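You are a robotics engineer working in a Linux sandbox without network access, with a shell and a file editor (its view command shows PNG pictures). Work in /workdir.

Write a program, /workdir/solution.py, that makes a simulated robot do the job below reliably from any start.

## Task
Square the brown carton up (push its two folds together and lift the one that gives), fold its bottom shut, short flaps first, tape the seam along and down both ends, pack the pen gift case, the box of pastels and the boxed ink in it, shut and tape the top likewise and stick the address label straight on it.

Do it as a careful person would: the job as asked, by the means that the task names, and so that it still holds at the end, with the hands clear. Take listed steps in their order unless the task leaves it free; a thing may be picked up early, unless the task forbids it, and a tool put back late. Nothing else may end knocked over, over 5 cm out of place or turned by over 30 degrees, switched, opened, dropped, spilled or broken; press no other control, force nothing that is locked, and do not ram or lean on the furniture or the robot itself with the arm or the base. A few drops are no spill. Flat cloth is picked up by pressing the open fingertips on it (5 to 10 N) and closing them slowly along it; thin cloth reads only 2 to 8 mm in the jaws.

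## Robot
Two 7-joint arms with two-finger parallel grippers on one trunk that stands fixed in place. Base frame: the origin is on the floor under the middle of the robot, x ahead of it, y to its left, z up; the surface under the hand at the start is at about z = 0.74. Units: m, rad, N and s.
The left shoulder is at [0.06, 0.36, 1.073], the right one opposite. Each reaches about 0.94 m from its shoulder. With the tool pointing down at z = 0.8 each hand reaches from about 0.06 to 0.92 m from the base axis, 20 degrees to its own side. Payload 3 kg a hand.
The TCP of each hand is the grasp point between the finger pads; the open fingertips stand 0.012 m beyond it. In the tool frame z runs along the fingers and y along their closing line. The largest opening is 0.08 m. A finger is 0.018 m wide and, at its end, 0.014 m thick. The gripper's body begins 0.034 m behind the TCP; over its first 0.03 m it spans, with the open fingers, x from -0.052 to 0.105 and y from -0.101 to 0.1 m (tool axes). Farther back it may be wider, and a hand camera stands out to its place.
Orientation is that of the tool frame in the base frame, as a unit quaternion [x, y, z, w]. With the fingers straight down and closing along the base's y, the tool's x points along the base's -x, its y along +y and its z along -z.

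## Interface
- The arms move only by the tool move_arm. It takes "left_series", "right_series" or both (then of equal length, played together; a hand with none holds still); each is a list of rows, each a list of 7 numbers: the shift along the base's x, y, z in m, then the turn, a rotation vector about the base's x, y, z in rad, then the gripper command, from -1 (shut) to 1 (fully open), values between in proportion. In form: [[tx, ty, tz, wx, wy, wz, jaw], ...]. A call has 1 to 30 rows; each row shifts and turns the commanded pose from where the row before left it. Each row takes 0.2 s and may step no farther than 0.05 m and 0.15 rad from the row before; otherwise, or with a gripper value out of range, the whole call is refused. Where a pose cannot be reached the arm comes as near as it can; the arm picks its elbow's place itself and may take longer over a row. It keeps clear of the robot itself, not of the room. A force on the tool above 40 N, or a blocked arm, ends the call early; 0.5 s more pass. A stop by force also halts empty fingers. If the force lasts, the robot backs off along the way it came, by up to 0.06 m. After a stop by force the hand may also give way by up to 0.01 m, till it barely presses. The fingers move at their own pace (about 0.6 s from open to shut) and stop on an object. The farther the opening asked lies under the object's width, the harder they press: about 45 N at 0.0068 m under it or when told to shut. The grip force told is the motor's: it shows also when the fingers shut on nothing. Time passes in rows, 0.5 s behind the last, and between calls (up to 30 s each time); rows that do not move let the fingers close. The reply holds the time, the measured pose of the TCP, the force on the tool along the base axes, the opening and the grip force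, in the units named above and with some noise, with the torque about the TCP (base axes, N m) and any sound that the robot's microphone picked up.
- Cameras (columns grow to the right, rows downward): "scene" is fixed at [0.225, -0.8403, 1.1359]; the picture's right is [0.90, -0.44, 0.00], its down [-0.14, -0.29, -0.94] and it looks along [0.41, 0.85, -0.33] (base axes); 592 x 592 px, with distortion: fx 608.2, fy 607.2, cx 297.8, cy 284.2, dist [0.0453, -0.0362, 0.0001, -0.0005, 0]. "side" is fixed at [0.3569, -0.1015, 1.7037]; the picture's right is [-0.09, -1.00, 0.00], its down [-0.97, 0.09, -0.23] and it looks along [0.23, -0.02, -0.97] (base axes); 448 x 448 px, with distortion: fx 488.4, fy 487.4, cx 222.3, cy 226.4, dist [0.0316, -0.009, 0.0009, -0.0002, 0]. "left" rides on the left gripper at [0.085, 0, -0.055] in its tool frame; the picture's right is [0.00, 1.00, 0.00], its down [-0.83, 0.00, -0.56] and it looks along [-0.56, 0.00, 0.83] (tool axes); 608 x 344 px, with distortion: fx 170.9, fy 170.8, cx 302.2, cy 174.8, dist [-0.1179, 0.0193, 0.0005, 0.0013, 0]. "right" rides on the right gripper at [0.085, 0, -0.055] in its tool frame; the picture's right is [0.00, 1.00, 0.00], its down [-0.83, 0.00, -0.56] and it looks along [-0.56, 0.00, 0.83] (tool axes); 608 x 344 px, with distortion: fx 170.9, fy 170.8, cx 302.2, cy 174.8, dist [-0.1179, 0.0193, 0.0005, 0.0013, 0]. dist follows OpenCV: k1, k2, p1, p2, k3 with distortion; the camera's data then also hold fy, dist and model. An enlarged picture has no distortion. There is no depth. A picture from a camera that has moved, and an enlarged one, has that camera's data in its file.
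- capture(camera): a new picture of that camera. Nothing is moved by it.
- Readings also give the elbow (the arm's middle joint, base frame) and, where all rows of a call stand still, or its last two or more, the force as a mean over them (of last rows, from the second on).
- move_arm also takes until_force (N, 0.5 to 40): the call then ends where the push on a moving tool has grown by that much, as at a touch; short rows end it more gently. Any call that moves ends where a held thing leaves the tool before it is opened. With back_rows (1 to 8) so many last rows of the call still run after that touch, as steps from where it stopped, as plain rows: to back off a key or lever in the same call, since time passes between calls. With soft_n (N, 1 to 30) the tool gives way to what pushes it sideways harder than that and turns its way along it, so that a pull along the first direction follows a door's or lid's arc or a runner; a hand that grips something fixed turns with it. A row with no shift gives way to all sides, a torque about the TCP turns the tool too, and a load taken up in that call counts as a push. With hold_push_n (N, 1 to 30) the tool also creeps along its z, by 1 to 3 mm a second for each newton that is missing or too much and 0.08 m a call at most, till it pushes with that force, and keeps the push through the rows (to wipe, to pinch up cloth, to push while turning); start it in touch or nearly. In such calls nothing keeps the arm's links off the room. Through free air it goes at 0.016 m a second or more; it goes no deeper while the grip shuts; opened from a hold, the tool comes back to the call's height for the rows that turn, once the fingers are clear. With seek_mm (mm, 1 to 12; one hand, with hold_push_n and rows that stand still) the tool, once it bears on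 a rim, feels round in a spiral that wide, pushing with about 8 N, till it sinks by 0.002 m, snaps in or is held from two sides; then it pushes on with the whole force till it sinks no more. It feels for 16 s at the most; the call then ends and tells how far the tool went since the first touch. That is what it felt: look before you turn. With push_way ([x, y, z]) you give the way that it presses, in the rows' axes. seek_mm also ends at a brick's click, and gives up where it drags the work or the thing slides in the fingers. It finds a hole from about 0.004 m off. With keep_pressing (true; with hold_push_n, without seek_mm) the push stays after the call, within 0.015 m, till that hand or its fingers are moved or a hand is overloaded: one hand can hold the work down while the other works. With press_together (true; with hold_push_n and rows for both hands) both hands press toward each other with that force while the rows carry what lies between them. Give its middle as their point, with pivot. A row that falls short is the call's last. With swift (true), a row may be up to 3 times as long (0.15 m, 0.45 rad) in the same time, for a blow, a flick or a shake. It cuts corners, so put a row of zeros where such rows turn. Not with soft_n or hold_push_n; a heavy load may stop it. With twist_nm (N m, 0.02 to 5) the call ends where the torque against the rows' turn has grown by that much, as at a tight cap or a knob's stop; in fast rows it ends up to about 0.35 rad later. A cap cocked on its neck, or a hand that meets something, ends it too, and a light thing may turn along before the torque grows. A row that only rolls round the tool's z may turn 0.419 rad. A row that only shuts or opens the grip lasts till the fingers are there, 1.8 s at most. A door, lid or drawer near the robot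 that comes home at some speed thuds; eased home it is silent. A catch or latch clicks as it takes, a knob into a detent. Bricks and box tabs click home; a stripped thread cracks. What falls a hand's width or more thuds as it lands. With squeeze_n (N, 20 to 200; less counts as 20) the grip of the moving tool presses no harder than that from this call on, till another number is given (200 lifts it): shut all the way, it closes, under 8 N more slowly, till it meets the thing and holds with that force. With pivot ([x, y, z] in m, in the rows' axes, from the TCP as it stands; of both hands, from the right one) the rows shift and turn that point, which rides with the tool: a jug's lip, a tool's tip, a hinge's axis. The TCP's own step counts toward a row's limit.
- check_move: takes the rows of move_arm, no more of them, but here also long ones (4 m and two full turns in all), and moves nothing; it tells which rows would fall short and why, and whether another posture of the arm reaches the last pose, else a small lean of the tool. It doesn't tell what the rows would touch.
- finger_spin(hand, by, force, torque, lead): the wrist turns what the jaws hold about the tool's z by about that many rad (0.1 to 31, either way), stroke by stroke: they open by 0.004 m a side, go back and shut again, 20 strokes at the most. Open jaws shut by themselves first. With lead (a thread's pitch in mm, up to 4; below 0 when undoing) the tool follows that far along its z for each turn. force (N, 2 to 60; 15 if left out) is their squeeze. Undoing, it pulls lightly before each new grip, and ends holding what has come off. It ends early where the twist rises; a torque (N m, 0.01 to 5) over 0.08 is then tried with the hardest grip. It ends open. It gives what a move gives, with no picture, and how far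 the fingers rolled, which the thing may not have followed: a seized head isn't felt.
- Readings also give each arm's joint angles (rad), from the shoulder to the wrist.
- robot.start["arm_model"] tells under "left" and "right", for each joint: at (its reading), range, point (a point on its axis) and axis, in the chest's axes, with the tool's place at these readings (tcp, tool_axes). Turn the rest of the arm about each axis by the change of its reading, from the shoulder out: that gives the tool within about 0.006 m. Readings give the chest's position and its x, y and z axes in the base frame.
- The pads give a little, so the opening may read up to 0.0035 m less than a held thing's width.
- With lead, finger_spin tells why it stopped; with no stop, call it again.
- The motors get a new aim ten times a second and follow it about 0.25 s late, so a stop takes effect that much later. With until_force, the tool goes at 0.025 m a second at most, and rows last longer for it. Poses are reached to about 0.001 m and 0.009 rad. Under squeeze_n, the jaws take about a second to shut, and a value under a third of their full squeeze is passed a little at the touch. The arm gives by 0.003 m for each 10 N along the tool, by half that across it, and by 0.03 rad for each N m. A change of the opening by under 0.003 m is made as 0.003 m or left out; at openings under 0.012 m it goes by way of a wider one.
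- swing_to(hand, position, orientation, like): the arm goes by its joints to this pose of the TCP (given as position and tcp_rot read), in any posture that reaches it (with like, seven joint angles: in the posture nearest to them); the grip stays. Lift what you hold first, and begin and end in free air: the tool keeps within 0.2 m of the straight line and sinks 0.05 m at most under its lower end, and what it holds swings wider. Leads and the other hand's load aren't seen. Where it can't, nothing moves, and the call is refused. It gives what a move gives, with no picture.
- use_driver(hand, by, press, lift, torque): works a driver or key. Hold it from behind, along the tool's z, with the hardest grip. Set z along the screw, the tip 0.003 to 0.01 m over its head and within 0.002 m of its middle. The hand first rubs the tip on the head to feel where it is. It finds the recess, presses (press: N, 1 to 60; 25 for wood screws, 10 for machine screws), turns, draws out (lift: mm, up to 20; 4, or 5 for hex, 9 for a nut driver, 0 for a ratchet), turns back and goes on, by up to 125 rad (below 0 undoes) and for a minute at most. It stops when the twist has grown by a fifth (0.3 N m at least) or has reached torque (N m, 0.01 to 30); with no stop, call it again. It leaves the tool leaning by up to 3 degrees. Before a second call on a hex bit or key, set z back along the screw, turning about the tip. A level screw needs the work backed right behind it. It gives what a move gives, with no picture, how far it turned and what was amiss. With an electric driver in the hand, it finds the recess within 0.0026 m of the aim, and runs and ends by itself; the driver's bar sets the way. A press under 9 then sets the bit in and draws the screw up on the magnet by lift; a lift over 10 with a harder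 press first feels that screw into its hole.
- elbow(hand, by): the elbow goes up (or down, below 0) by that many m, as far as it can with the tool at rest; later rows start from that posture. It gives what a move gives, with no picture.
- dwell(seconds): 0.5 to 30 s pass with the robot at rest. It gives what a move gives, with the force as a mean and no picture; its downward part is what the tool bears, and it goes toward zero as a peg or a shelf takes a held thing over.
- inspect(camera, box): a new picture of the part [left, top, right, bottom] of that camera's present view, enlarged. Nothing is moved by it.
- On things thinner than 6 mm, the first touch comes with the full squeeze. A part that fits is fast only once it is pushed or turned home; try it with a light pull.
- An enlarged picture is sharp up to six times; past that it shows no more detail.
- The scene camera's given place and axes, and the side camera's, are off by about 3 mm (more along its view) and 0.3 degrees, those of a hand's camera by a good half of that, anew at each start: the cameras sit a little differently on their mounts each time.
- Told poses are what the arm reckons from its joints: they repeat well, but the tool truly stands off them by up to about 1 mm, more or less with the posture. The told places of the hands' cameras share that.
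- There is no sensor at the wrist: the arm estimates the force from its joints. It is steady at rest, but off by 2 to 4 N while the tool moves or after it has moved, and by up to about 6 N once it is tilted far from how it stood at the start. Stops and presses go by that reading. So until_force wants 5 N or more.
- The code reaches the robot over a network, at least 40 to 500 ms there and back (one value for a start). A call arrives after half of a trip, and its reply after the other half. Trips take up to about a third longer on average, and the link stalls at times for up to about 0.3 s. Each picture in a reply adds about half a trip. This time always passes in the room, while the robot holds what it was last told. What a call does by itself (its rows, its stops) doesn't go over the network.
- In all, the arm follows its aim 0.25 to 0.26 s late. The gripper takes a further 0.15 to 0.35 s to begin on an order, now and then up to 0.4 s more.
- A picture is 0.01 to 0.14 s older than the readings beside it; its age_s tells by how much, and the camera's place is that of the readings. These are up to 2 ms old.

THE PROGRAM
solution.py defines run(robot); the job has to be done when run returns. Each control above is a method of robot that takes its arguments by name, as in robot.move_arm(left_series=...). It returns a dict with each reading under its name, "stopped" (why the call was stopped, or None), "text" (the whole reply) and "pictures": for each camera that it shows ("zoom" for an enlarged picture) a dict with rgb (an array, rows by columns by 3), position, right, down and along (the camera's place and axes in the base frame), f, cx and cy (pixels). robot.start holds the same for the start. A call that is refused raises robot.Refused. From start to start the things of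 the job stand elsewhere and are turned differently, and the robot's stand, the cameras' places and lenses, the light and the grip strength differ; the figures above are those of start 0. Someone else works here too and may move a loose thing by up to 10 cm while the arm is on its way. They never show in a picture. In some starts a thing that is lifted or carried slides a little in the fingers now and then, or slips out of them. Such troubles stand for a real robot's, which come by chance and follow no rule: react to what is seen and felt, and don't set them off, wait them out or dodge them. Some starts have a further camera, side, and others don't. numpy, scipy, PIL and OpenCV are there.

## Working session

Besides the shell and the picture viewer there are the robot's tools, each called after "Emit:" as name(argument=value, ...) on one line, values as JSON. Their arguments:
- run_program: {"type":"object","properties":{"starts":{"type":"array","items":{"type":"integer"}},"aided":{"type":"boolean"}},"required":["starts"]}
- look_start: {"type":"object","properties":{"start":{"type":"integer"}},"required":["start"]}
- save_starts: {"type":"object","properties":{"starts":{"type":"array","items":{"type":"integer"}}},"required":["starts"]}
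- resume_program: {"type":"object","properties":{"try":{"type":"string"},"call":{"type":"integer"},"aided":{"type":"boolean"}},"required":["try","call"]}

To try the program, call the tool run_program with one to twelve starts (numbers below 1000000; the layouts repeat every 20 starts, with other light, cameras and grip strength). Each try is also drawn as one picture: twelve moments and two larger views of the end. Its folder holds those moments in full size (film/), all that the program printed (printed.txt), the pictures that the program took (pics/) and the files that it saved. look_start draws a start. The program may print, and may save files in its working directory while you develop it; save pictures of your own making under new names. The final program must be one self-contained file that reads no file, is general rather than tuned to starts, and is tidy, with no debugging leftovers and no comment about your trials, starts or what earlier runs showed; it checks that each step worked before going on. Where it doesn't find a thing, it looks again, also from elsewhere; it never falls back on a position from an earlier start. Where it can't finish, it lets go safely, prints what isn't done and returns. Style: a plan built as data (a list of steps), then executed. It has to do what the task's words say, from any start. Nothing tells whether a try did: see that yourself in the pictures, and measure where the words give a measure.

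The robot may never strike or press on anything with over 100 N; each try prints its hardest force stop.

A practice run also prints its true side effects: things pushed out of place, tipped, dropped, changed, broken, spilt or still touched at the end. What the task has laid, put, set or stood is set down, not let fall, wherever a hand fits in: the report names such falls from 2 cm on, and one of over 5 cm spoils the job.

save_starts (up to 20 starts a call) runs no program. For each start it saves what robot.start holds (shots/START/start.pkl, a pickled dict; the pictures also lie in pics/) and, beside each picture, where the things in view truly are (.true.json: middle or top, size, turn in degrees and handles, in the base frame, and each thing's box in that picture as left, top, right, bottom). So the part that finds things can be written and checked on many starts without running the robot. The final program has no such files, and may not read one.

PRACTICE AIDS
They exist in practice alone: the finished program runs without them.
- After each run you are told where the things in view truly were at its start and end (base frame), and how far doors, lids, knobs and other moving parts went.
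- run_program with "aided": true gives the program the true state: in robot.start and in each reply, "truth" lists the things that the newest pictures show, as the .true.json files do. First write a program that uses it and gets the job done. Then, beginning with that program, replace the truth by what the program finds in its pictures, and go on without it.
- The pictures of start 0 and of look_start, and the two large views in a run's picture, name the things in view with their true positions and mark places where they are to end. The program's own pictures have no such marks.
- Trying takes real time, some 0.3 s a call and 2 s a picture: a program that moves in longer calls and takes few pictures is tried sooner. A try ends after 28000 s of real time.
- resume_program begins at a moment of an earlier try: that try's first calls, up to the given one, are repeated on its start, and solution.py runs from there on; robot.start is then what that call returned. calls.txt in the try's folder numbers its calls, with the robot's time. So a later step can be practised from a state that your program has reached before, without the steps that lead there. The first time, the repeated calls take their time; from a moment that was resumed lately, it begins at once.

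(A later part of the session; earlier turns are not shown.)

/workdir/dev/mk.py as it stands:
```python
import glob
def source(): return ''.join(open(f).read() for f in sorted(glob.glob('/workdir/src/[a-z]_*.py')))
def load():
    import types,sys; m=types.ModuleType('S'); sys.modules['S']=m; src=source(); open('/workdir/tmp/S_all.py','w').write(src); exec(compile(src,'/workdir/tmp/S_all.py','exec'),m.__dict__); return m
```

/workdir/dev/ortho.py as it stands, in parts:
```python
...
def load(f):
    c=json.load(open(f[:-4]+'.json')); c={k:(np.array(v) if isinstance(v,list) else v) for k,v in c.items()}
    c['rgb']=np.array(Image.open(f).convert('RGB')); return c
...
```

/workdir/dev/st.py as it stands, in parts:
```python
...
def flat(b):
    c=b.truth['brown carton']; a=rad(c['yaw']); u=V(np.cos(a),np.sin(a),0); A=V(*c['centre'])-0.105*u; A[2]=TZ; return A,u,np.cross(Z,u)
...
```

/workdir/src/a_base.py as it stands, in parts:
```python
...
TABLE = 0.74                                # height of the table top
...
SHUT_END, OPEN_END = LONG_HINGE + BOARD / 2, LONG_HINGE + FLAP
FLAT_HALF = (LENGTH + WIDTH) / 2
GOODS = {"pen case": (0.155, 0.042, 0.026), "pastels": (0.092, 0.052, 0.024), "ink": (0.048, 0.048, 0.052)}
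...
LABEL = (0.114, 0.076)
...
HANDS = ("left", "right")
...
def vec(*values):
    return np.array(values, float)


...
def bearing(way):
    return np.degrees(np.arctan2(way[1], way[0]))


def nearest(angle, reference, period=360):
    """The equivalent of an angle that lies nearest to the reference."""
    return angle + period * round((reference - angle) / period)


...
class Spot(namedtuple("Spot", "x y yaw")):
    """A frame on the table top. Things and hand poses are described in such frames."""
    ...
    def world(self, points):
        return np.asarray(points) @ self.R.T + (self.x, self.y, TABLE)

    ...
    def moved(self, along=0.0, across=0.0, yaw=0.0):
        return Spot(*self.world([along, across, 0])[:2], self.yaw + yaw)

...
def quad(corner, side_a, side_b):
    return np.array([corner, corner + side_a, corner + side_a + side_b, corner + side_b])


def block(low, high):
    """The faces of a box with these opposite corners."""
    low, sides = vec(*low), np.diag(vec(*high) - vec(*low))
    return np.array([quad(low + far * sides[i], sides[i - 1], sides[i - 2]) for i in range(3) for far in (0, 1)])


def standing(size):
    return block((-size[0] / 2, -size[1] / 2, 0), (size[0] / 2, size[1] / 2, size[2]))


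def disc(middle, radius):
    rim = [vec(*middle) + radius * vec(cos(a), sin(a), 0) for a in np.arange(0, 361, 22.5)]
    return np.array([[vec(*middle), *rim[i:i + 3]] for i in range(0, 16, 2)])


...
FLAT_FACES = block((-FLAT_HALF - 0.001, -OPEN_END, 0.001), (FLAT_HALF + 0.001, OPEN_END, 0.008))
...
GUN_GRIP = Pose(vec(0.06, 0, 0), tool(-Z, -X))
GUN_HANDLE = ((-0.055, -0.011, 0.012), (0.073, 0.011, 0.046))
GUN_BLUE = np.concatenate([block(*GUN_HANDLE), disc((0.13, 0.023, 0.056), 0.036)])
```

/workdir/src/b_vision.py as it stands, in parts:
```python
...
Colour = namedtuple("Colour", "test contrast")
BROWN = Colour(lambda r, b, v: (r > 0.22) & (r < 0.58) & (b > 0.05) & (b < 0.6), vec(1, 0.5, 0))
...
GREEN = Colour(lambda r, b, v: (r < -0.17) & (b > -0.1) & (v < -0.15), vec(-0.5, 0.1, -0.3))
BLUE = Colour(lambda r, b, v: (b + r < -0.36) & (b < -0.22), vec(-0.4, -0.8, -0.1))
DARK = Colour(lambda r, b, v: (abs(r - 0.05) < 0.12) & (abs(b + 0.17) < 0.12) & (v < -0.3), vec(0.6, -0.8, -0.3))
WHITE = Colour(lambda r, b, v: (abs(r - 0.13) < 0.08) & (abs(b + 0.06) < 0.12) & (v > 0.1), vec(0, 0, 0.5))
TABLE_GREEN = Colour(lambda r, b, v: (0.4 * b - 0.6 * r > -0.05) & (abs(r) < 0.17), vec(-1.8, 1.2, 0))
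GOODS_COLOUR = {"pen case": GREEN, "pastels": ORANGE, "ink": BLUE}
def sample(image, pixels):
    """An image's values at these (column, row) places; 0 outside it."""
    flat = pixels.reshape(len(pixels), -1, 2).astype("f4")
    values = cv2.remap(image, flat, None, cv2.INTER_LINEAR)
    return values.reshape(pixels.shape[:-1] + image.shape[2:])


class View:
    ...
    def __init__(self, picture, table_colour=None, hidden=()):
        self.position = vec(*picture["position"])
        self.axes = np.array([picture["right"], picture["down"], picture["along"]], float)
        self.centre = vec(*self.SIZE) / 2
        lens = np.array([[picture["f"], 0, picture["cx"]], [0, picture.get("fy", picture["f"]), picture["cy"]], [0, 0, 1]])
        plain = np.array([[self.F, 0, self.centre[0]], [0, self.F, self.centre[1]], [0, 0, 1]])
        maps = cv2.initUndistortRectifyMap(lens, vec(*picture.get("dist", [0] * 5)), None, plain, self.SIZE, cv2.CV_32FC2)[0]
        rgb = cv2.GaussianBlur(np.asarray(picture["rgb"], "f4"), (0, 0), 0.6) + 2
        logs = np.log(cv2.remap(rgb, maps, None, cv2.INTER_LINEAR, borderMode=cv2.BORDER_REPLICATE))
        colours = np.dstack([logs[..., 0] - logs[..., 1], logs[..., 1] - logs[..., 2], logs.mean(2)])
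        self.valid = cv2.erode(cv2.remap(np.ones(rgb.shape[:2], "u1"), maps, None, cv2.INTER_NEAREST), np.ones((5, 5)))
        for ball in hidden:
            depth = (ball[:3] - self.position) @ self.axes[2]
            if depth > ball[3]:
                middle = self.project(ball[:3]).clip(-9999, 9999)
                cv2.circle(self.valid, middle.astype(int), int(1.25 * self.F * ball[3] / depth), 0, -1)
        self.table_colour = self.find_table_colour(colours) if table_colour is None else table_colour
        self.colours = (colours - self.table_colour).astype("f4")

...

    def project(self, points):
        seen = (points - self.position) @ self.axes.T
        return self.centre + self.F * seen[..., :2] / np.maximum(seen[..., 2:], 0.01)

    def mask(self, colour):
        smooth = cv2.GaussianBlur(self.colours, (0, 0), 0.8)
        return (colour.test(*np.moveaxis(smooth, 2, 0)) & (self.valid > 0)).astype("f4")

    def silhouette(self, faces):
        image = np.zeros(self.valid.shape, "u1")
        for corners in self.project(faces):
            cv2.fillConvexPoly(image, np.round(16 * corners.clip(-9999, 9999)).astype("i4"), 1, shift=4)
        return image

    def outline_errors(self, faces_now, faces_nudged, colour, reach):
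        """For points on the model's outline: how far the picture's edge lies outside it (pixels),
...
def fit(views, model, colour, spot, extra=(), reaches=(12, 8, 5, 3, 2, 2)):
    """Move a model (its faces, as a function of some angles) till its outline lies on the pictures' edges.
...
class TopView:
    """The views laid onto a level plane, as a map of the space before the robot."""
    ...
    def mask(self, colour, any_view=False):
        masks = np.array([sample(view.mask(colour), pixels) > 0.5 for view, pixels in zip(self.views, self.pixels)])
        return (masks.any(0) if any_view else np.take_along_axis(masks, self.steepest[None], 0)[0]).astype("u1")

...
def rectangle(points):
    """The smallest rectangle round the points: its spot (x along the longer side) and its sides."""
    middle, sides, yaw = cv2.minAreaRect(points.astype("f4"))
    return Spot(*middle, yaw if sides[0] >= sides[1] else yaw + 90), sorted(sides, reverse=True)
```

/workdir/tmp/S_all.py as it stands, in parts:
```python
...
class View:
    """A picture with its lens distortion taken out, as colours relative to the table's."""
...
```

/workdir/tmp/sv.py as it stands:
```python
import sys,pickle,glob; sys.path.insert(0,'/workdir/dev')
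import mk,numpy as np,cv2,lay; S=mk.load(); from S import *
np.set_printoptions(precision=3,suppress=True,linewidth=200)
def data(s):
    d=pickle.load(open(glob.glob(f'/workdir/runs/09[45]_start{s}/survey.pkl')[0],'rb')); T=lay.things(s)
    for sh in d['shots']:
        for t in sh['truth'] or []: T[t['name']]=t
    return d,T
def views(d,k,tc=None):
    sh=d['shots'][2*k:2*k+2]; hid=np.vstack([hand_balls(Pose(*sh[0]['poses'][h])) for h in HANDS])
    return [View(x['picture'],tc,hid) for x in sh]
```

View /workdir/tmp/v.png

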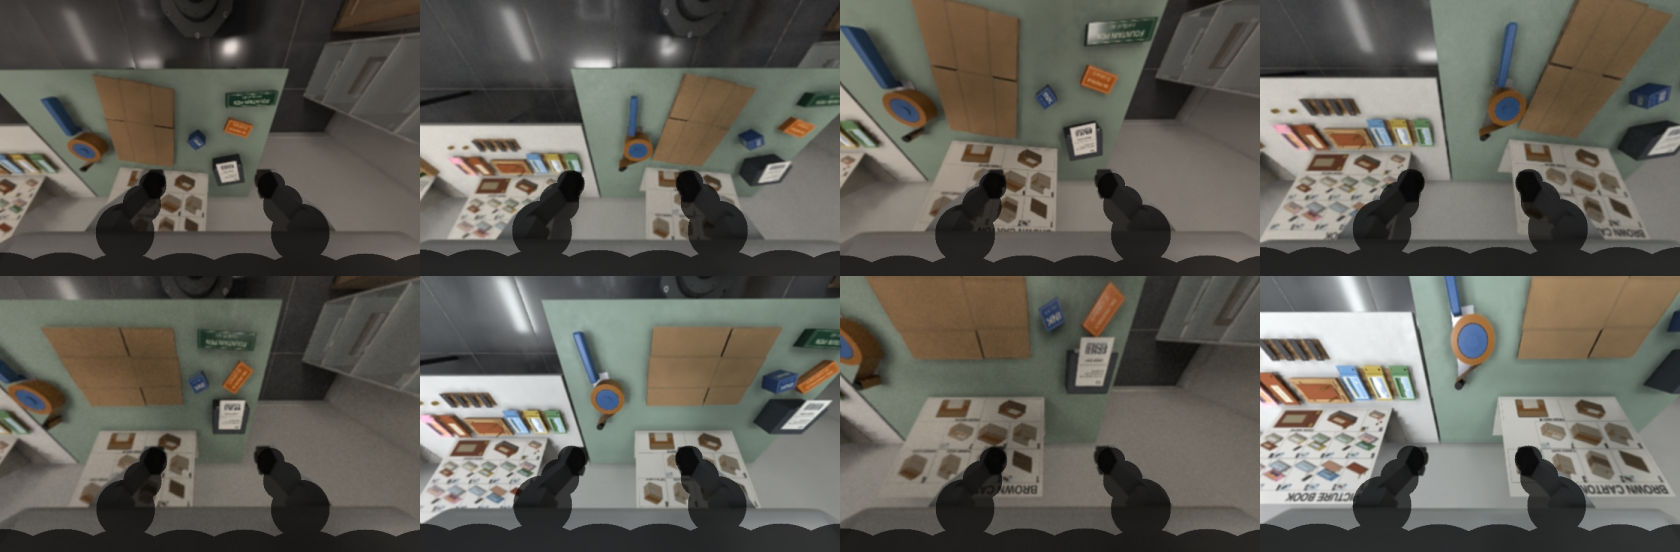

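```bash
cd /workdir; python3 - <<'E'
p='/workdir/src/b_vision.py'; s=open(p).read()
old=s[s.index("        self.table_colour = self.find_table_colour"):s.index("    def project(self")]
new='''        self.table_colour = self.find_table_colour(colours, table_colour)
        self.colours = (colours - self.table_colour).astype("f4")

    def find_table_colour(self, colours, known):
        """The first time it is the green that prevails in the middle of the table; later only its brightness changes."""
        if known is None:
            pixels = self.project(np.array(list(product(np.arange(0.4, 0.75, 0.005), np.arange(-0.58, 0.1, 0.005), [TABLE]))))
            seen = sample(colours.astype("f4"), pixels)[sample(self.valid, pixels) > 0]
            green = seen[:, :2] @ (-0.6, 0.4) - (seen[:, 2] < np.percentile(seen[:, 2], 15))
            return np.median(seen[green > np.percentile(green, 75)], axis=0)
        alike = (abs(colours - known) < (0.04, 0.04, 0.7)).all(2) & (self.valid > 0)
        return np.r_[known[:2], np.median(colours[alike, 2])] if alike.sum() > 1500 else known

'''
s=s.replace(old,new); open(p,'w').write(s)
E
cat > tmp/t3.py <<'E'
from sv import *
for s in range(10):
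    d,T=data(s); a=views(d,0); b=views(d,1); print(s,*[v.table_colour for v in (a[0],b[0],a[1],b[1])], T['blue tape gun']['handles'], T['blue tape gun']['yaw'])
tiles=[]
for s in (1,2,7,8):
    d,T=data(s); g=T['blue tape gun']; sp=Spot(*g['handles'][0][:2],g['yaw'])
    for k in (0,1):
      v=views(d,k)[1]
      for h in (0.046,0.058):
        G=np.dstack([*np.meshgrid(np.arange(0.27,-0.08,-0.001),np.arange(0.1,-0.08,-0.001),indexing='ij'),np.full((350,180),h)]) 
        c=sample(v.colours,v.project(sp.world(G)))+v.table_colour; im=np.ascontiguousarray((np.exp(c[...,2])[...,None]*np.exp(np.dstack([c[...,0],0*c[...,0],-c[...,1]]))).clip(0,255).astype('u1'))
        px=lambda x,y:(int(round((0.1-y)*1000)),int(round((0.27-x)*1000)))
        if h<0.05: cv2.rectangle(im,px(-0.055,-0.011),px(0.073,0.011),(255,255,0),1)
        else: cv2.circle(im,px(0.13,0.023),36,(255,255,0),1); cv2.circle(im,px(0.234,-0.039),3,(255,0,0),1)
        tiles.append(im)
cv2.imwrite('v.png',np.vstack([np.hstack(tiles[:8]),np.hstack(tiles[8:])])[...,::-1])
E
cd tmp; python3 t3.py
```

```text
0 [-0.161  0.057  4.785] [-0.164  0.059  4.697] [-0.152  0.072  4.618] [-0.15   0.069  4.666] [[0.596, -0.586, 0.769]] 3.0
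1 [-0.07   0.143  4.943] [-0.067  0.142  4.971] [-0.11   0.125  4.847] [-0.108  0.124  4.826] [[0.45, -0.639, 0.769]] 4.0
2 [-0.063  0.148  4.629] [-0.061  0.147  4.63 ] [-0.109  0.121  4.763] [-0.107  0.119  4.631] [[0.496, -0.41, 0.769]] -3.0
3 [-0.154  0.06   4.716] [-0.152  0.058  4.868] [-0.203  0.032  4.762] [-0.205  0.031  4.707] [[0.547, -0.594, 0.769]] 11.0
4 [-0.078  0.134  4.921] [-0.084  0.138  4.783] [-0.084  0.146  4.86 ] [-0.087  0.144  4.821] [[0.509, -0.601, 0.769]] 0.0
5 [-0.015  0.17   4.693] [-0.015  0.164  4.66 ] [-0.024  0.2    4.613] [-0.023  0.196  4.567] [[0.413, -0.454, 0.769]] 18.0
6 [-0.076  0.123  4.927] [-0.079  0.123  4.777] [-0.047  0.14   4.64 ] [-0.047  0.135  4.629] [[0.611, -0.559, 0.769]] -3.0
7 [-0.083  0.145  4.589] [-0.08   0.149  4.546] [-0.139  0.094  4.778] [-0.133  0.096  4.784] [[0.39, -0.544, 0.769]] 10.0
8 [-0.128  0.096  4.767] [-0.125  0.097  4.658] [-0.133  0.099  4.69 ] [-0.131  0.102  4.515] [[0.451, -0.602, 0.769]] 12.0
9 [-0.113  0.131  4.677] [-0.112  0.13   4.666] [-0.137  0.09   4.789] [-0.138  0.09   4.66 ] [[0.49, -0.594, 0.769]] 10.0
```

View /workdir/tmp/v.png

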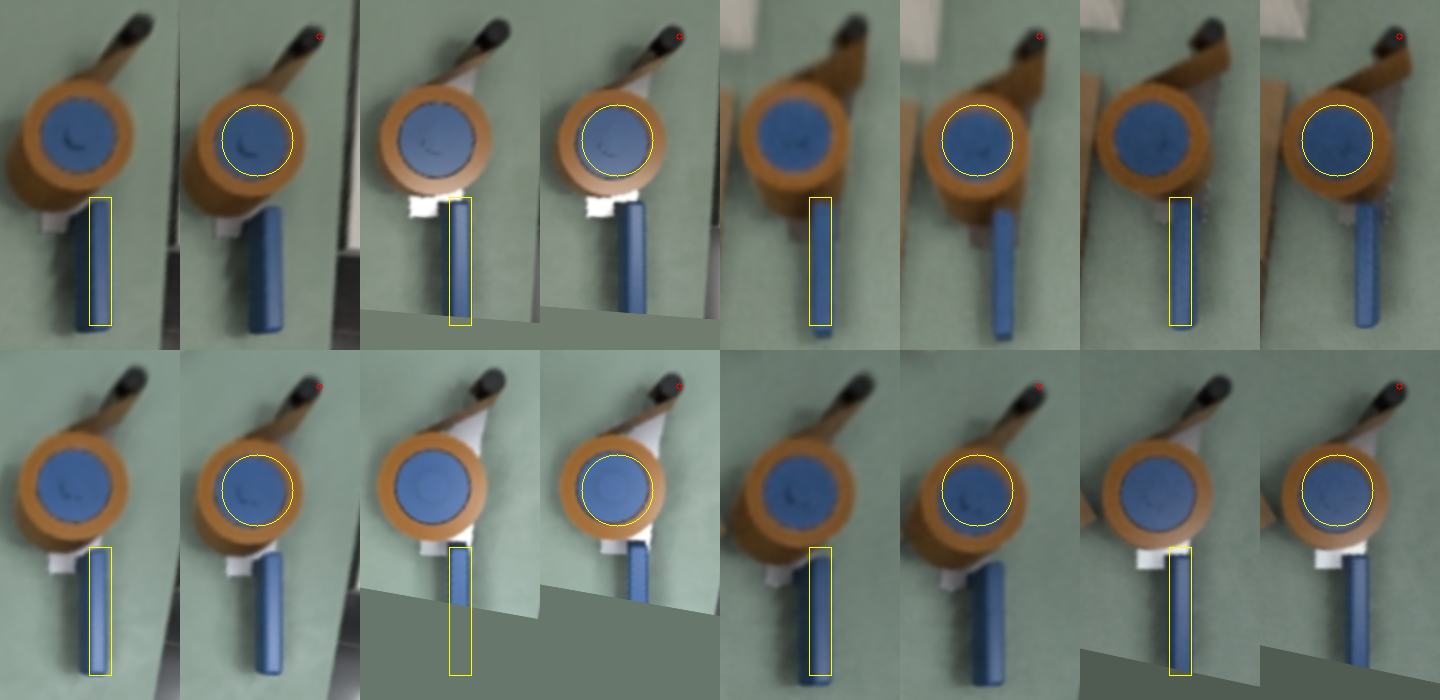

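```bash
cd /workdir; cat > src/d_find.py <<'E'


# ---------------------------------------------------------------- finding things

Table = namedtuple("Table", "front left right")
Good = namedtuple("Good", "spot size")
CLEAR = 0.5                                 # a fit with a lower score has found nothing


def best_of(fits, score=lambda found: found.score):
    found = max(fits, key=score, default=None)
    return found if found and score(found) > CLEAR else None


def on_table(table, points):
    x, y = np.mean(points, 0)[:2]
    return table.front - 0.02 < x < table.front + 0.6 and table.right < y < table.left


def area(patch):
    return len(patch) * TopView.CELL ** 2


def find_table(views):
    patches = TopView(views, 0).patches(TABLE_GREEN, close=5, thin=7)
    if not patches or area(patches[0]) < 0.1:
        return None
    points = np.vstack([patch for patch in patches if area(patch) > 0.2 * area(patches[0])])

    def extent(axis, least):
        values, counts = np.unique(points[:, axis].round(4), return_counts=True)
        return values[counts * TopView.CELL > least][[0, -1]]

    return Table(extent(0, 0.25)[0], *extent(1, 0.12)[::-1])


def find_flat(views, table):
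    """The flat carton; its x runs from the fold that the upper layer's slots are nearer to."""
    patches = [patch for patch in TopView(views, 0.008).patches(BROWN, close=5, thin=15) if area(patch) > 0.04 and on_table(table, patch)]
    guesses = [Spot(*patch.mean(0), bearing(np.linalg.eigh(np.cov(patch.T))[1][:, 1])) for patch in patches]
    found = best_of(fit(views, lambda: FLAT_FACES, BROWN, guess.moved(yaw=yaw)) for guess in guesses for yaw in (-12, 0, 12))
    if found is None:
        return None

    def slot_darkness(spot):
        grid = np.array([[(x, y, 0.009) for y in (*np.linspace(-0.11, -0.06, 12), *np.linspace(0.06, 0.11, 12))] for x in np.arange(-0.05, -0.019, 0.001)])
        lines = [sample(view.colours[..., 2], view.project(spot.world(grid))).mean(1) for view in views]
        return sum(np.median(line) - line.min() for line in lines)

    return max(found.spot, found.spot.moved(yaw=180), key=slot_darkness)


def find_leaflet(views, table, flat):
    """The middle of the leaflet's foot; it leans back along its x."""
    top, middle = TopView(views, 0), (table.left + table.right) / 2
    green, edge = top.mask(TABLE_GREEN), []
    for column in np.flatnonzero(abs(top.YS - middle) < 0.13):
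        local = flat.local(np.c_[top.XS, np.full((len(top.XS), 2), top.YS[column])])
        free = (green[:, column] > 0) | ((abs(local[:, 0]) < FLAT_HALF + 0.012) & (abs(local[:, 1]) < OPEN_END + 0.012))
        covered = np.convolve(~free & (top.XS > table.front + 0.2), np.ones(25), "valid") > 23
        if covered.any():
            edge.append((top.XS[covered.argmax() + 1], top.YS[column] - middle))
    if len(edge) < 40:
        return None
    x, y = np.array(edge).T
    slope = np.median((x[25:] - x[:-25]) / (y[25:] - y[:-25]))
    return Spot(np.median(x - slope * y), middle, -np.degrees(np.arctan(slope)))


def label_faces(height):
    return quad(vec(-LABEL[0] / 2, -LABEL[1] / 2, height), LABEL[0] * X, LABEL[1] * Y)[None]


def find_label(views, height, where):
    """The label at this height, among the places that a test allows; its x points away from the robot."""
    patches = [patch for patch in TopView(views, height).patches(PAPER, close=7, thin=5) if 0.004 < area(patch) < 0.013 and where(patch.mean(0))]
    found = best_of(fit(views, lambda: label_faces(height), PAPER, rectangle(patch)[0], reaches=(6, 4, 3, 2)) for patch in patches)
    return found and found.spot._replace(yaw=nearest(found.spot.yaw, 0, 180))


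def filled(views, faces, colour):
    """The share of a model's picture that has the colour."""
    inside = [view.mask(colour)[(view.silhouette(faces) > 0) & (view.valid > 0)] for view in views]
    return np.concatenate(inside).mean() if sum(map(len, inside)) else 0.0


def find_good(views, name, where, base=0.0):
    """A good that stands at the height base, on whichever face."""
    colour, (length, width, height) = GOODS_COLOUR[name], GOODS[name]
    sizes = [(length, width, height)] + [(length, height, width)] * (width > height)
    candidates = []
    for patch in TopView(views, base + 0.7 * height).patches(colour, close=7, thin=3, any_view=True):
        if 0.25 < area(patch) / (length * width) < 4.5 and where(patch.mean(0)):
            guess = rectangle(patch)[0]
            for size, yaw in product(sizes, (0, 30, 60) if length == width else (0,)):
                faces = standing(size) + base * Z
                found = fit(views, lambda: faces, colour, guess.moved(yaw=yaw), reaches=(8, 6, 4, 3, 2))
                merit = found.score * min(1.0, filled(views, found.spot.world(faces), colour) / 0.5) - 0.1 * (size != sizes[0])
                candidates.append((merit, Good(found.spot, size)))
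    found = best_of(candidates, lambda candidate: candidate[0])
    return found and found[1]


def find_gun(views, table):
    """The gun, lying on its side: a long blue handle with a round blue hub near one end."""
    patches = [patch for patch in TopView(views, 0.05).patches(BLUE, thin=3) if area(patch) > 0.001 and on_table(table, patch)]
    guesses = []
    for handle, hub in product(patches, repeat=2):
        way = hub.mean(0) - handle.mean(0)
        if 0.08 < np.linalg.norm(way) < 0.16 and rectangle(hub)[1][1] > 0.055:
            spot = rectangle(handle)[0]
            guesses.append(Spot(*hub.mean(0), nearest(spot.yaw, bearing(way), 180)).moved(*-GUN_HUB[:2]))
    found = best_of(fit(views, lambda: GUN_BLUE, BLUE, guess, reaches=(8, 5, 3, 2, 2)) for guess in guesses)
    return found and found.spot
E
python3 - <<'E'
p='/workdir/src/a_base.py'; s=open(p).read()
s=s.replace('''GUN_HANDLE = ((-0.055, -0.011, 0.012), (0.073, 0.011, 0.046))
GUN_BLUE = np.concatenate([block(*GUN_HANDLE), disc((0.13, 0.023, 0.056), 0.036)])''','''GUN_HANDLE = ((-0.055, -0.011, 0.012), (0.07, 0.011, 0.046))
GUN_HUB = vec(0.128, 0.026, 0.054)
GUN_BLUE = np.concatenate([block(*GUN_HANDLE), disc(GUN_HUB, 0.037)])''')
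open(p,'w').write(s)
p='/workdir/src/b_vision.py'; s=open(p).read()
a=s.index('DARK = Colour'); b=s.index('TABLE_GREEN =')
s=s[:a]+'PAPER = Colour(lambda r, b, v: (abs(r - 0.14) < 0.09) & (abs(b + 0.05) < 0.13) & (v > -0.05), vec(0.6, 0, 0.3))\n'+s[b:]
open(p,'w').write(s)
E
cat > tmp/t4.py <<'E'
from sv import *
from scipy.optimize import least_squares
D=[]
for s in range(10):
    d,T=data(s); g=T['blue tape gun']; c=Spot(*g['centre'][:2],g['yaw'])
    for k in(0,1): D.append((Spot(*g['handles'][0][:2],g['yaw']),views(d,k)[1]))
def model(x): return np.concatenate([block((x[0],x[1],x[2]),(x[3],x[4],x[5])),disc(x[6:9],x[9])])
x=vec(-0.055,-0.011,0.012,0.07,0.011,0.046,0.128,0.026,0.054,0.037)
for it in range(4):
    E=[];J=[];W=[]
    for sp,v in D:
        r=v.outline_errors(sp.world(model(x)),[sp.world(model(x+0.001*e)) for e in np.eye(10)],BLUE,3)
        if r: E.append(r[0]);J.append(r[1]);W.append(r[2]*r[3]/(1+(r[0]/1.5)**2)**2)
    E,J,W=map(np.concatenate,(E,J,W)); x=x+0.001*np.linalg.solve(J.T*W@J+0.01*np.eye(10),J.T*W@E); print(x*1000,np.sqrt(np.average(E**2,weights=W)))
E
cat > tmp/t5.py <<'E'
from sv import *
import time
def err(sp,c,yaw,per=360):
    if sp is None: return '   NONE   '
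    return f"{(sp.x-c[0])*1000:3.0f},{(sp.y-c[1])*1000:3.0f},{nearest(sp.yaw-yaw,0,per):3.0f}"
for s in range(10):
    d,T=data(s); t0=time.time(); vs=views(d,0); tb=find_table(vs); o=f"{s} tb {tb.front:.3f} {tb.left:.3f} {tb.left-tb.right:.3f}"
    fl=find_flat(vs,tb); t=T['brown carton']; c=Spot(*t['centre'][:2],t['yaw']).moved(0.07); o+=' F'+err(fl,c,c.yaw)
    lf=find_leaflet(vs,tb,fl); t=T.get('carton leaflet')
    if t and lf: c=Spot(*t['centre'][:2],t['yaw']+90).moved(-0.0965); o+=f' L{-lf.local([c.x,c.y,0])[0]*1000:3.0f},{(c.y-lf.y)*1000:4.0f},{lf.yaw-c.yaw:3.0f}'
    else: o+=f' L   {lf and round(lf.x,3)}    '
    t=T['address label']; o+=' lab'+err(find_label(vs,0.075,lambda p:on_table(tb,[p])),t['centre'],t['yaw']+90)
    for n,k,per in(('pen case','pen gift case',180),('pastels','box of pastels',180),('ink','boxed ink',90)):
        g=find_good(vs[:1],n,lambda p:on_table(tb,[p]) and p[1]>-0.3); o+=' '+n[:3]+err(g and g.spot,T[k]['centre'],T[k]['yaw'],per)+('' if not g or g.size==GOODS[n] else '!')
    t=T['blue tape gun']; o+=' gun'+err(find_gun(vs[1:],tb),t['handles'][0],t['yaw']); print(o,f'{time.time()-t0:.0f}s')
E
cd tmp; python3 t4.py; python3 t5.py
```

```text
[-55.812 -11.393  16.125  70.128  10.368  44.642 128.567  25.796  53.804  37.18 ] 0.7452918588806987
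[-56.438 -11.616  18.366  70.195   9.95   43.946 128.965  25.663  53.595  37.301] 0.7029210058898799
[-56.97  -11.718  19.78   70.222   9.634  43.662 129.228  25.591  53.44   37.376] 0.6602147956038581
[-57.441 -11.757  20.424  70.234   9.414  43.614 129.4    25.551  53.327  37.418] 0.6300160062987644
0 tb 0.408 0.208 0.909 F -2, -5,  0 L   0.838     lab -3, -2, -0 pen -3, -3,  1 pas -3, -3, -2 ink -1, -3, -2 gun  1, -0, -1 0s
1 tb 0.315 0.154 0.906 F -2, -4,  0 L  2,  55,  0 lab -2, -3,  0 pen -1, -4,  0 pas -0, -7, -1 ink  0, -7,-11 gun -2,  0,  0 0s
2 tb 0.363 0.304 0.900 F  2, -3, -0 L   0.791     lab -6, -6, -1 pen -1, -7,  1 pas -1, -5, -1 ink -1, -5, 10 gun -0, -1,  0 0s
3 tb 0.315 0.205 0.903 F -1, -2, -0 L  2,  68,  1 lab -3, -4, -1 pen -0,  1, -1! pas -2, -5,  1 ink -1, -2,  0 gun -1,  1, -1 0s
4 tb 0.315 0.160 0.906 F -2, -3,  0 L  4,   2,  0 lab -2, -3,  0 pen -1, -3,  0 pas -2, -4, -1 ink -1, -2,  4 gun  0,  1, -1 0s
5 tb 0.267 0.304 0.900 F  0, -4, -0 L  2, -34,  0 lab -3, -7,  0 pen   NONE    pas  1, -5,  1 ink  3, -4, -2 gun -1, -1, -0 0s
6 tb 0.408 0.211 0.906 F -4, -1,  0 L   0.85     lab   NONE    pen -1, -4, -0 pas  2, -4,  1 ink -2, -3,  6 gun -3,  2, -1 0s
7 tb 0.267 0.256 0.897 F  2, -1, -0 L  3,   3, -0 lab -1, -4,  0 pen   NONE    pas  1, -3, -0 ink -2, -3, -3 gun  1,  4, -0 0s
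8 tb 0.312 0.157 0.906 F -3, -4,  1 L -7,  20, -1 lab -7, -4, -1 pen -2, -0, -0 pas -3, -3, -0 ink -4, -2,  1 gun -8, -3, -0 0s
9 tb 0.360 0.208 0.906 F -4, -3,  0 L   0.783     lab -7, -6,  0 pen -2, -3,  0 pas  0, -4, -1 ink -2, -3, -8 gun -5, -1, -1 0s
```

```bash
cd /workdir/tmp; cat > t6.py <<'E'
from sv import *
for s in range(10):
    d,T=data(s); o=f'{s}'; t=T['brown carton']; c=Spot(*t['centre'][:2],t['yaw']).moved(0.07)
    st=pickle.load(open(f'/workdir/shots/{s}/start.pkl','rb')); tc=[v.table_colour for v in views(d,0)]
    for i,h in enumerate(HANDS):
        o+=' |'+h
        for v in (View(st['pictures'][h],tc[i]),views(d,0,tc[i])[i],views(d,1,tc[i])[i]):
            f=fit([v],lambda:FLAT_FACES,BROWN,c,reaches=(4,3,2)); o+=f" {(f.spot.x-c.x)*1000:3.0f},{(f.spot.y-c.y)*1000:3.0f} ({f.score:.1f})"
    print(o,[round(x['picture']['age_s'],2) for x in d['shots']], (np.array(d['shots'][0]['poses']['left'][0])-[0.42,0.08,1.08])*1000)
p=d['shots'][0]['picture']; print({k:v for k,v in p.items() if k!='rgb'},d['shots'][0]['poses']['left'])
E
python3 t6.py; cat ../dev/ortho.py | head -20
```

```text
0 |left  -2, -5 (0.8)  -3, -6 (1.0)  -2, -5 (0.9) |right  -0, -3 (1.0)   0, -3 (1.0)  -1, -2 (1.0) [0.1, 0.1, 0.09, 0.1] [ 0.   0.4 -0.2]
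1 |left   0, -7 (0.9)  -2, -8 (1.0)   1, -8 (1.0) |right  -3, -2 (1.0)  -3, -1 (0.9)  -0, -1 (0.9) [0.11, 0.12, 0.12, 0.12] [-0.8 -0.1  0.6]
2 |left   1, -4 (0.8)   1, -3 (1.0)   1, -3 (1.0) |right  -0, -3 (0.8)   2, -3 (1.0)   1,  0 (0.9) [0.03, 0.03, 0.04, 0.02] [-0.4 -0.3 -0.2]
3 |left  -4, -5 (1.0)  -4, -4 (1.0)  -3, -4 (1.0) |right  -1, -1 (0.8)   0,  1 (1.0)   2, -1 (0.8) [0.1, 0.11, 0.1, 0.1] [ 0.   0.  -0.1]
4 |left  -3, -4 (0.9)  -2, -4 (0.9)   0, -4 (0.9) |right   2, -0 (0.8)  -3, -2 (0.8)   2, -0 (0.8) [0.05, 0.05, 0.05, 0.03] [-0.2 -0.5  0. ]
5 |left   2, -6 (0.8)   1, -5 (1.0)   2, -5 (0.8) |right   2, -4 (0.9)  -1, -1 (0.8)   1,  0 (0.8) [0.03, 0.05, 0.04, 0.05] [-0.5  0.1 -0.1]
6 |left  -1, -5 (0.9)  -2, -3 (1.0)  -3, -2 (1.0) |right  -5,  1 (0.8)  -4,  1 (0.9)  -4,  2 (0.8) [0.11, 0.1, 0.1, 0.09] [-0.3 -0.3  0. ]
7 |left   3, -4 (1.0)   1, -2 (1.0)   3, -1 (0.9) |right   3, -1 (0.7)   2,  2 (0.8)   4,  3 (0.9) [0.09, 0.09, 0.11, 0.11] [-0.3  0.2 -0.1]
8 |left  -4,  3 (1.0)  -3, -1 (0.8)  -2,  1 (0.9) |right  -4, -5 (1.0)  -4, -6 (1.0)  -5, -3 (0.9) [0.02, 0.03, 0.04, 0.02] [0. 0. 0.]
9 |left  -3, -6 (1.0)  -4, -4 (0.9)  -3, -4 (0.9) |right  -3, -4 (0.9)  -4, -2 (0.9)  -4, -1 (0.8) [0.04, 0.04, 0.03, 0.05] [-0.2  0.4  0. ]
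{'position': array([0.334, 0.078, 1.134]), 'right': array([ 0.,  1., -0.]), 'down': array([ 0.828, -0.   ,  0.561]), 'along': array([ 0.561, -0.   , -0.828]), 'f': 170.9, 'cx': 302.2, 'cy': 174.8, 'fy': 170.8, 'dist': array([-0.118,  0.019,  0.001,  0.001,  0.   ]), 'model': 'radial', 'age_s': 0.035} (array([0.42, 0.08, 1.08]), array([[-1.   ,  0.   , -0.002],
       [-0.   ,  1.   ,  0.002],
       [ 0.002,  0.002, -1.   ]]), 0.0799)
import json, numpy as np, cv2
from PIL import Image
def load(f):
    c=json.load(open(f[:-4]+'.json')); c={k:(np.array(v) if isinstance(v,list) else v) for k,v in c.items()}
    c['rgb']=np.array(Image.open(f).convert('RGB')); return c
def project(c,P):
    d=np.asarray(P,float)-c['position']; z=d@c['along']; x=d@c['right']/z; y=d@c['down']/z
    if 'dist' in c:
        k1,k2,p1,p2,k3=c['dist']; r=x*x+y*y; g=1+k1*r+k2*r*r+k3*r**3
        x,y=x*g+2*p1*x*y+p2*(r+2*x*x), y*g+p1*(r+2*y*y)+2*p2*x*y
    return np.stack([c['cx']+c['f']*x, c['cy']+c.get('fy',c['f'])*y],-1), z
def ortho(c,o,ex,ey,xr,yr,res,grid=0.01):
    xs=np.arange(xr[0],xr[1],res); ys=np.arange(yr[1],yr[0],-res)
    X,Y=np.meshgrid(xs,ys); P=np.array(o)+X[...,None]*np.array(ex)+Y[...,None]*np.array(ey)
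    uv,z=project(c,P); uv[z<=0]=-10
    im=cv2.remap(c['rgb'],uv[...,0].astype('f4'),uv[...,1].astype('f4'),cv2.INTER_CUBIC)
    if grid:
        for gx in np.arange(np.ceil(xr[0]/grid),xr[1]/grid):
            for gy in np.arange(np.ceil(yr[0]/grid),yr[1]/grid):
                u=int(round((gx*grid-xr[0])/res)); v=int(round((yr[1]-gy*grid)/res))
```

```bash
cd /workdir/tmp; python3 - <<'E'
p='/workdir/src/b_vision.py'; s=open(p).read()
s=s.replace('''[[picture["f"], 0, picture["cx"]], [0, picture.get("fy", picture["f"]), picture["cy"]], [0, 0, 1]]''','''[[picture["f"], 0, picture["cx"] - 0.5], [0, picture.get("fy", picture["f"]), picture["cy"] - 0.5], [0, 0, 1]]''')
open(p,'w').write(s)
E
cat >> sv.py <<'E'
def rgb(v):
    c=v.colours+v.table_colour; im=(np.exp(c[...,2])[...,None]*np.exp(np.dstack([c[...,0],0*c[...,0],-c[...,1]]))).clip(0,255).astype('u1'); im[v.valid==0]//=3; return im
def crop(v,P,im,half=50,k=3):
    c=v.project(np.array(P)); return cv2.resize(cv2.getRectSubPix(im,(2*half,2*half),tuple(map(float,c))),None,fx=k,fy=k,interpolation=cv2.INTER_CUBIC)
E
cat > t7.py <<'E'
from sv import *
A=[];B=[]
for s,k,col in((3,'pen gift case',GREEN),(5,'pen gift case',GREEN),(7,'pen gift case',GREEN),(2,'pen gift case',GREEN),(6,'address label',PAPER),(1,'boxed ink',BLUE)):
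    d,T=data(s); v=views(d,0)[0]; im=rgb(v); m=im.copy(); m[v.mask(col)>0]=(255,0,255); P=T[k]['centre']; A.append(crop(v,P,im,45)); B.append(crop(v,P,m,45))
    c=v.project(np.array(P)).astype(int); print(s,np.percentile(v.colours[c[1]-6:c[1]+6,c[0]-12:c[0]+12].reshape(-1,3),[20,50,80],axis=0).round(2).tolist())
cv2.imwrite('v.png',np.vstack([np.hstack(A),np.hstack(B)])[...,::-1])
E
python3 t7.py | sed 's/0000[0-9]*//g; s/9999[0-9]*//g'
```

```text
3 [[-0.4, 0.06, -0.78], [-0.19, 0.09, -0.37], [-0.07, 0.13, -0.12]]
5 [[-0.0, -0.07, 0.06], [0.02, -0.06, 0.16], [0.03, -0.04, 0.27]]
7 [[-0.13, 0.03, -0.37], [-0.08, 0.05, -0.17], [-0.03, 0.07, -0.02]]
2 [[-0.34, 0.06, -0.6], [-0.2, 0.11, -0.3], [-0.1, 0.16, -0.1]]
6 [[0.1, -0.08, 0.44], [0.11, -0.08, 0.49], [0.11, -0.07, 0.53]]
1 [[-0.22, -0.56, -1.49], [-0.16, -0.46, -1.17], [-0.08, -0.38, -0.57]]
```

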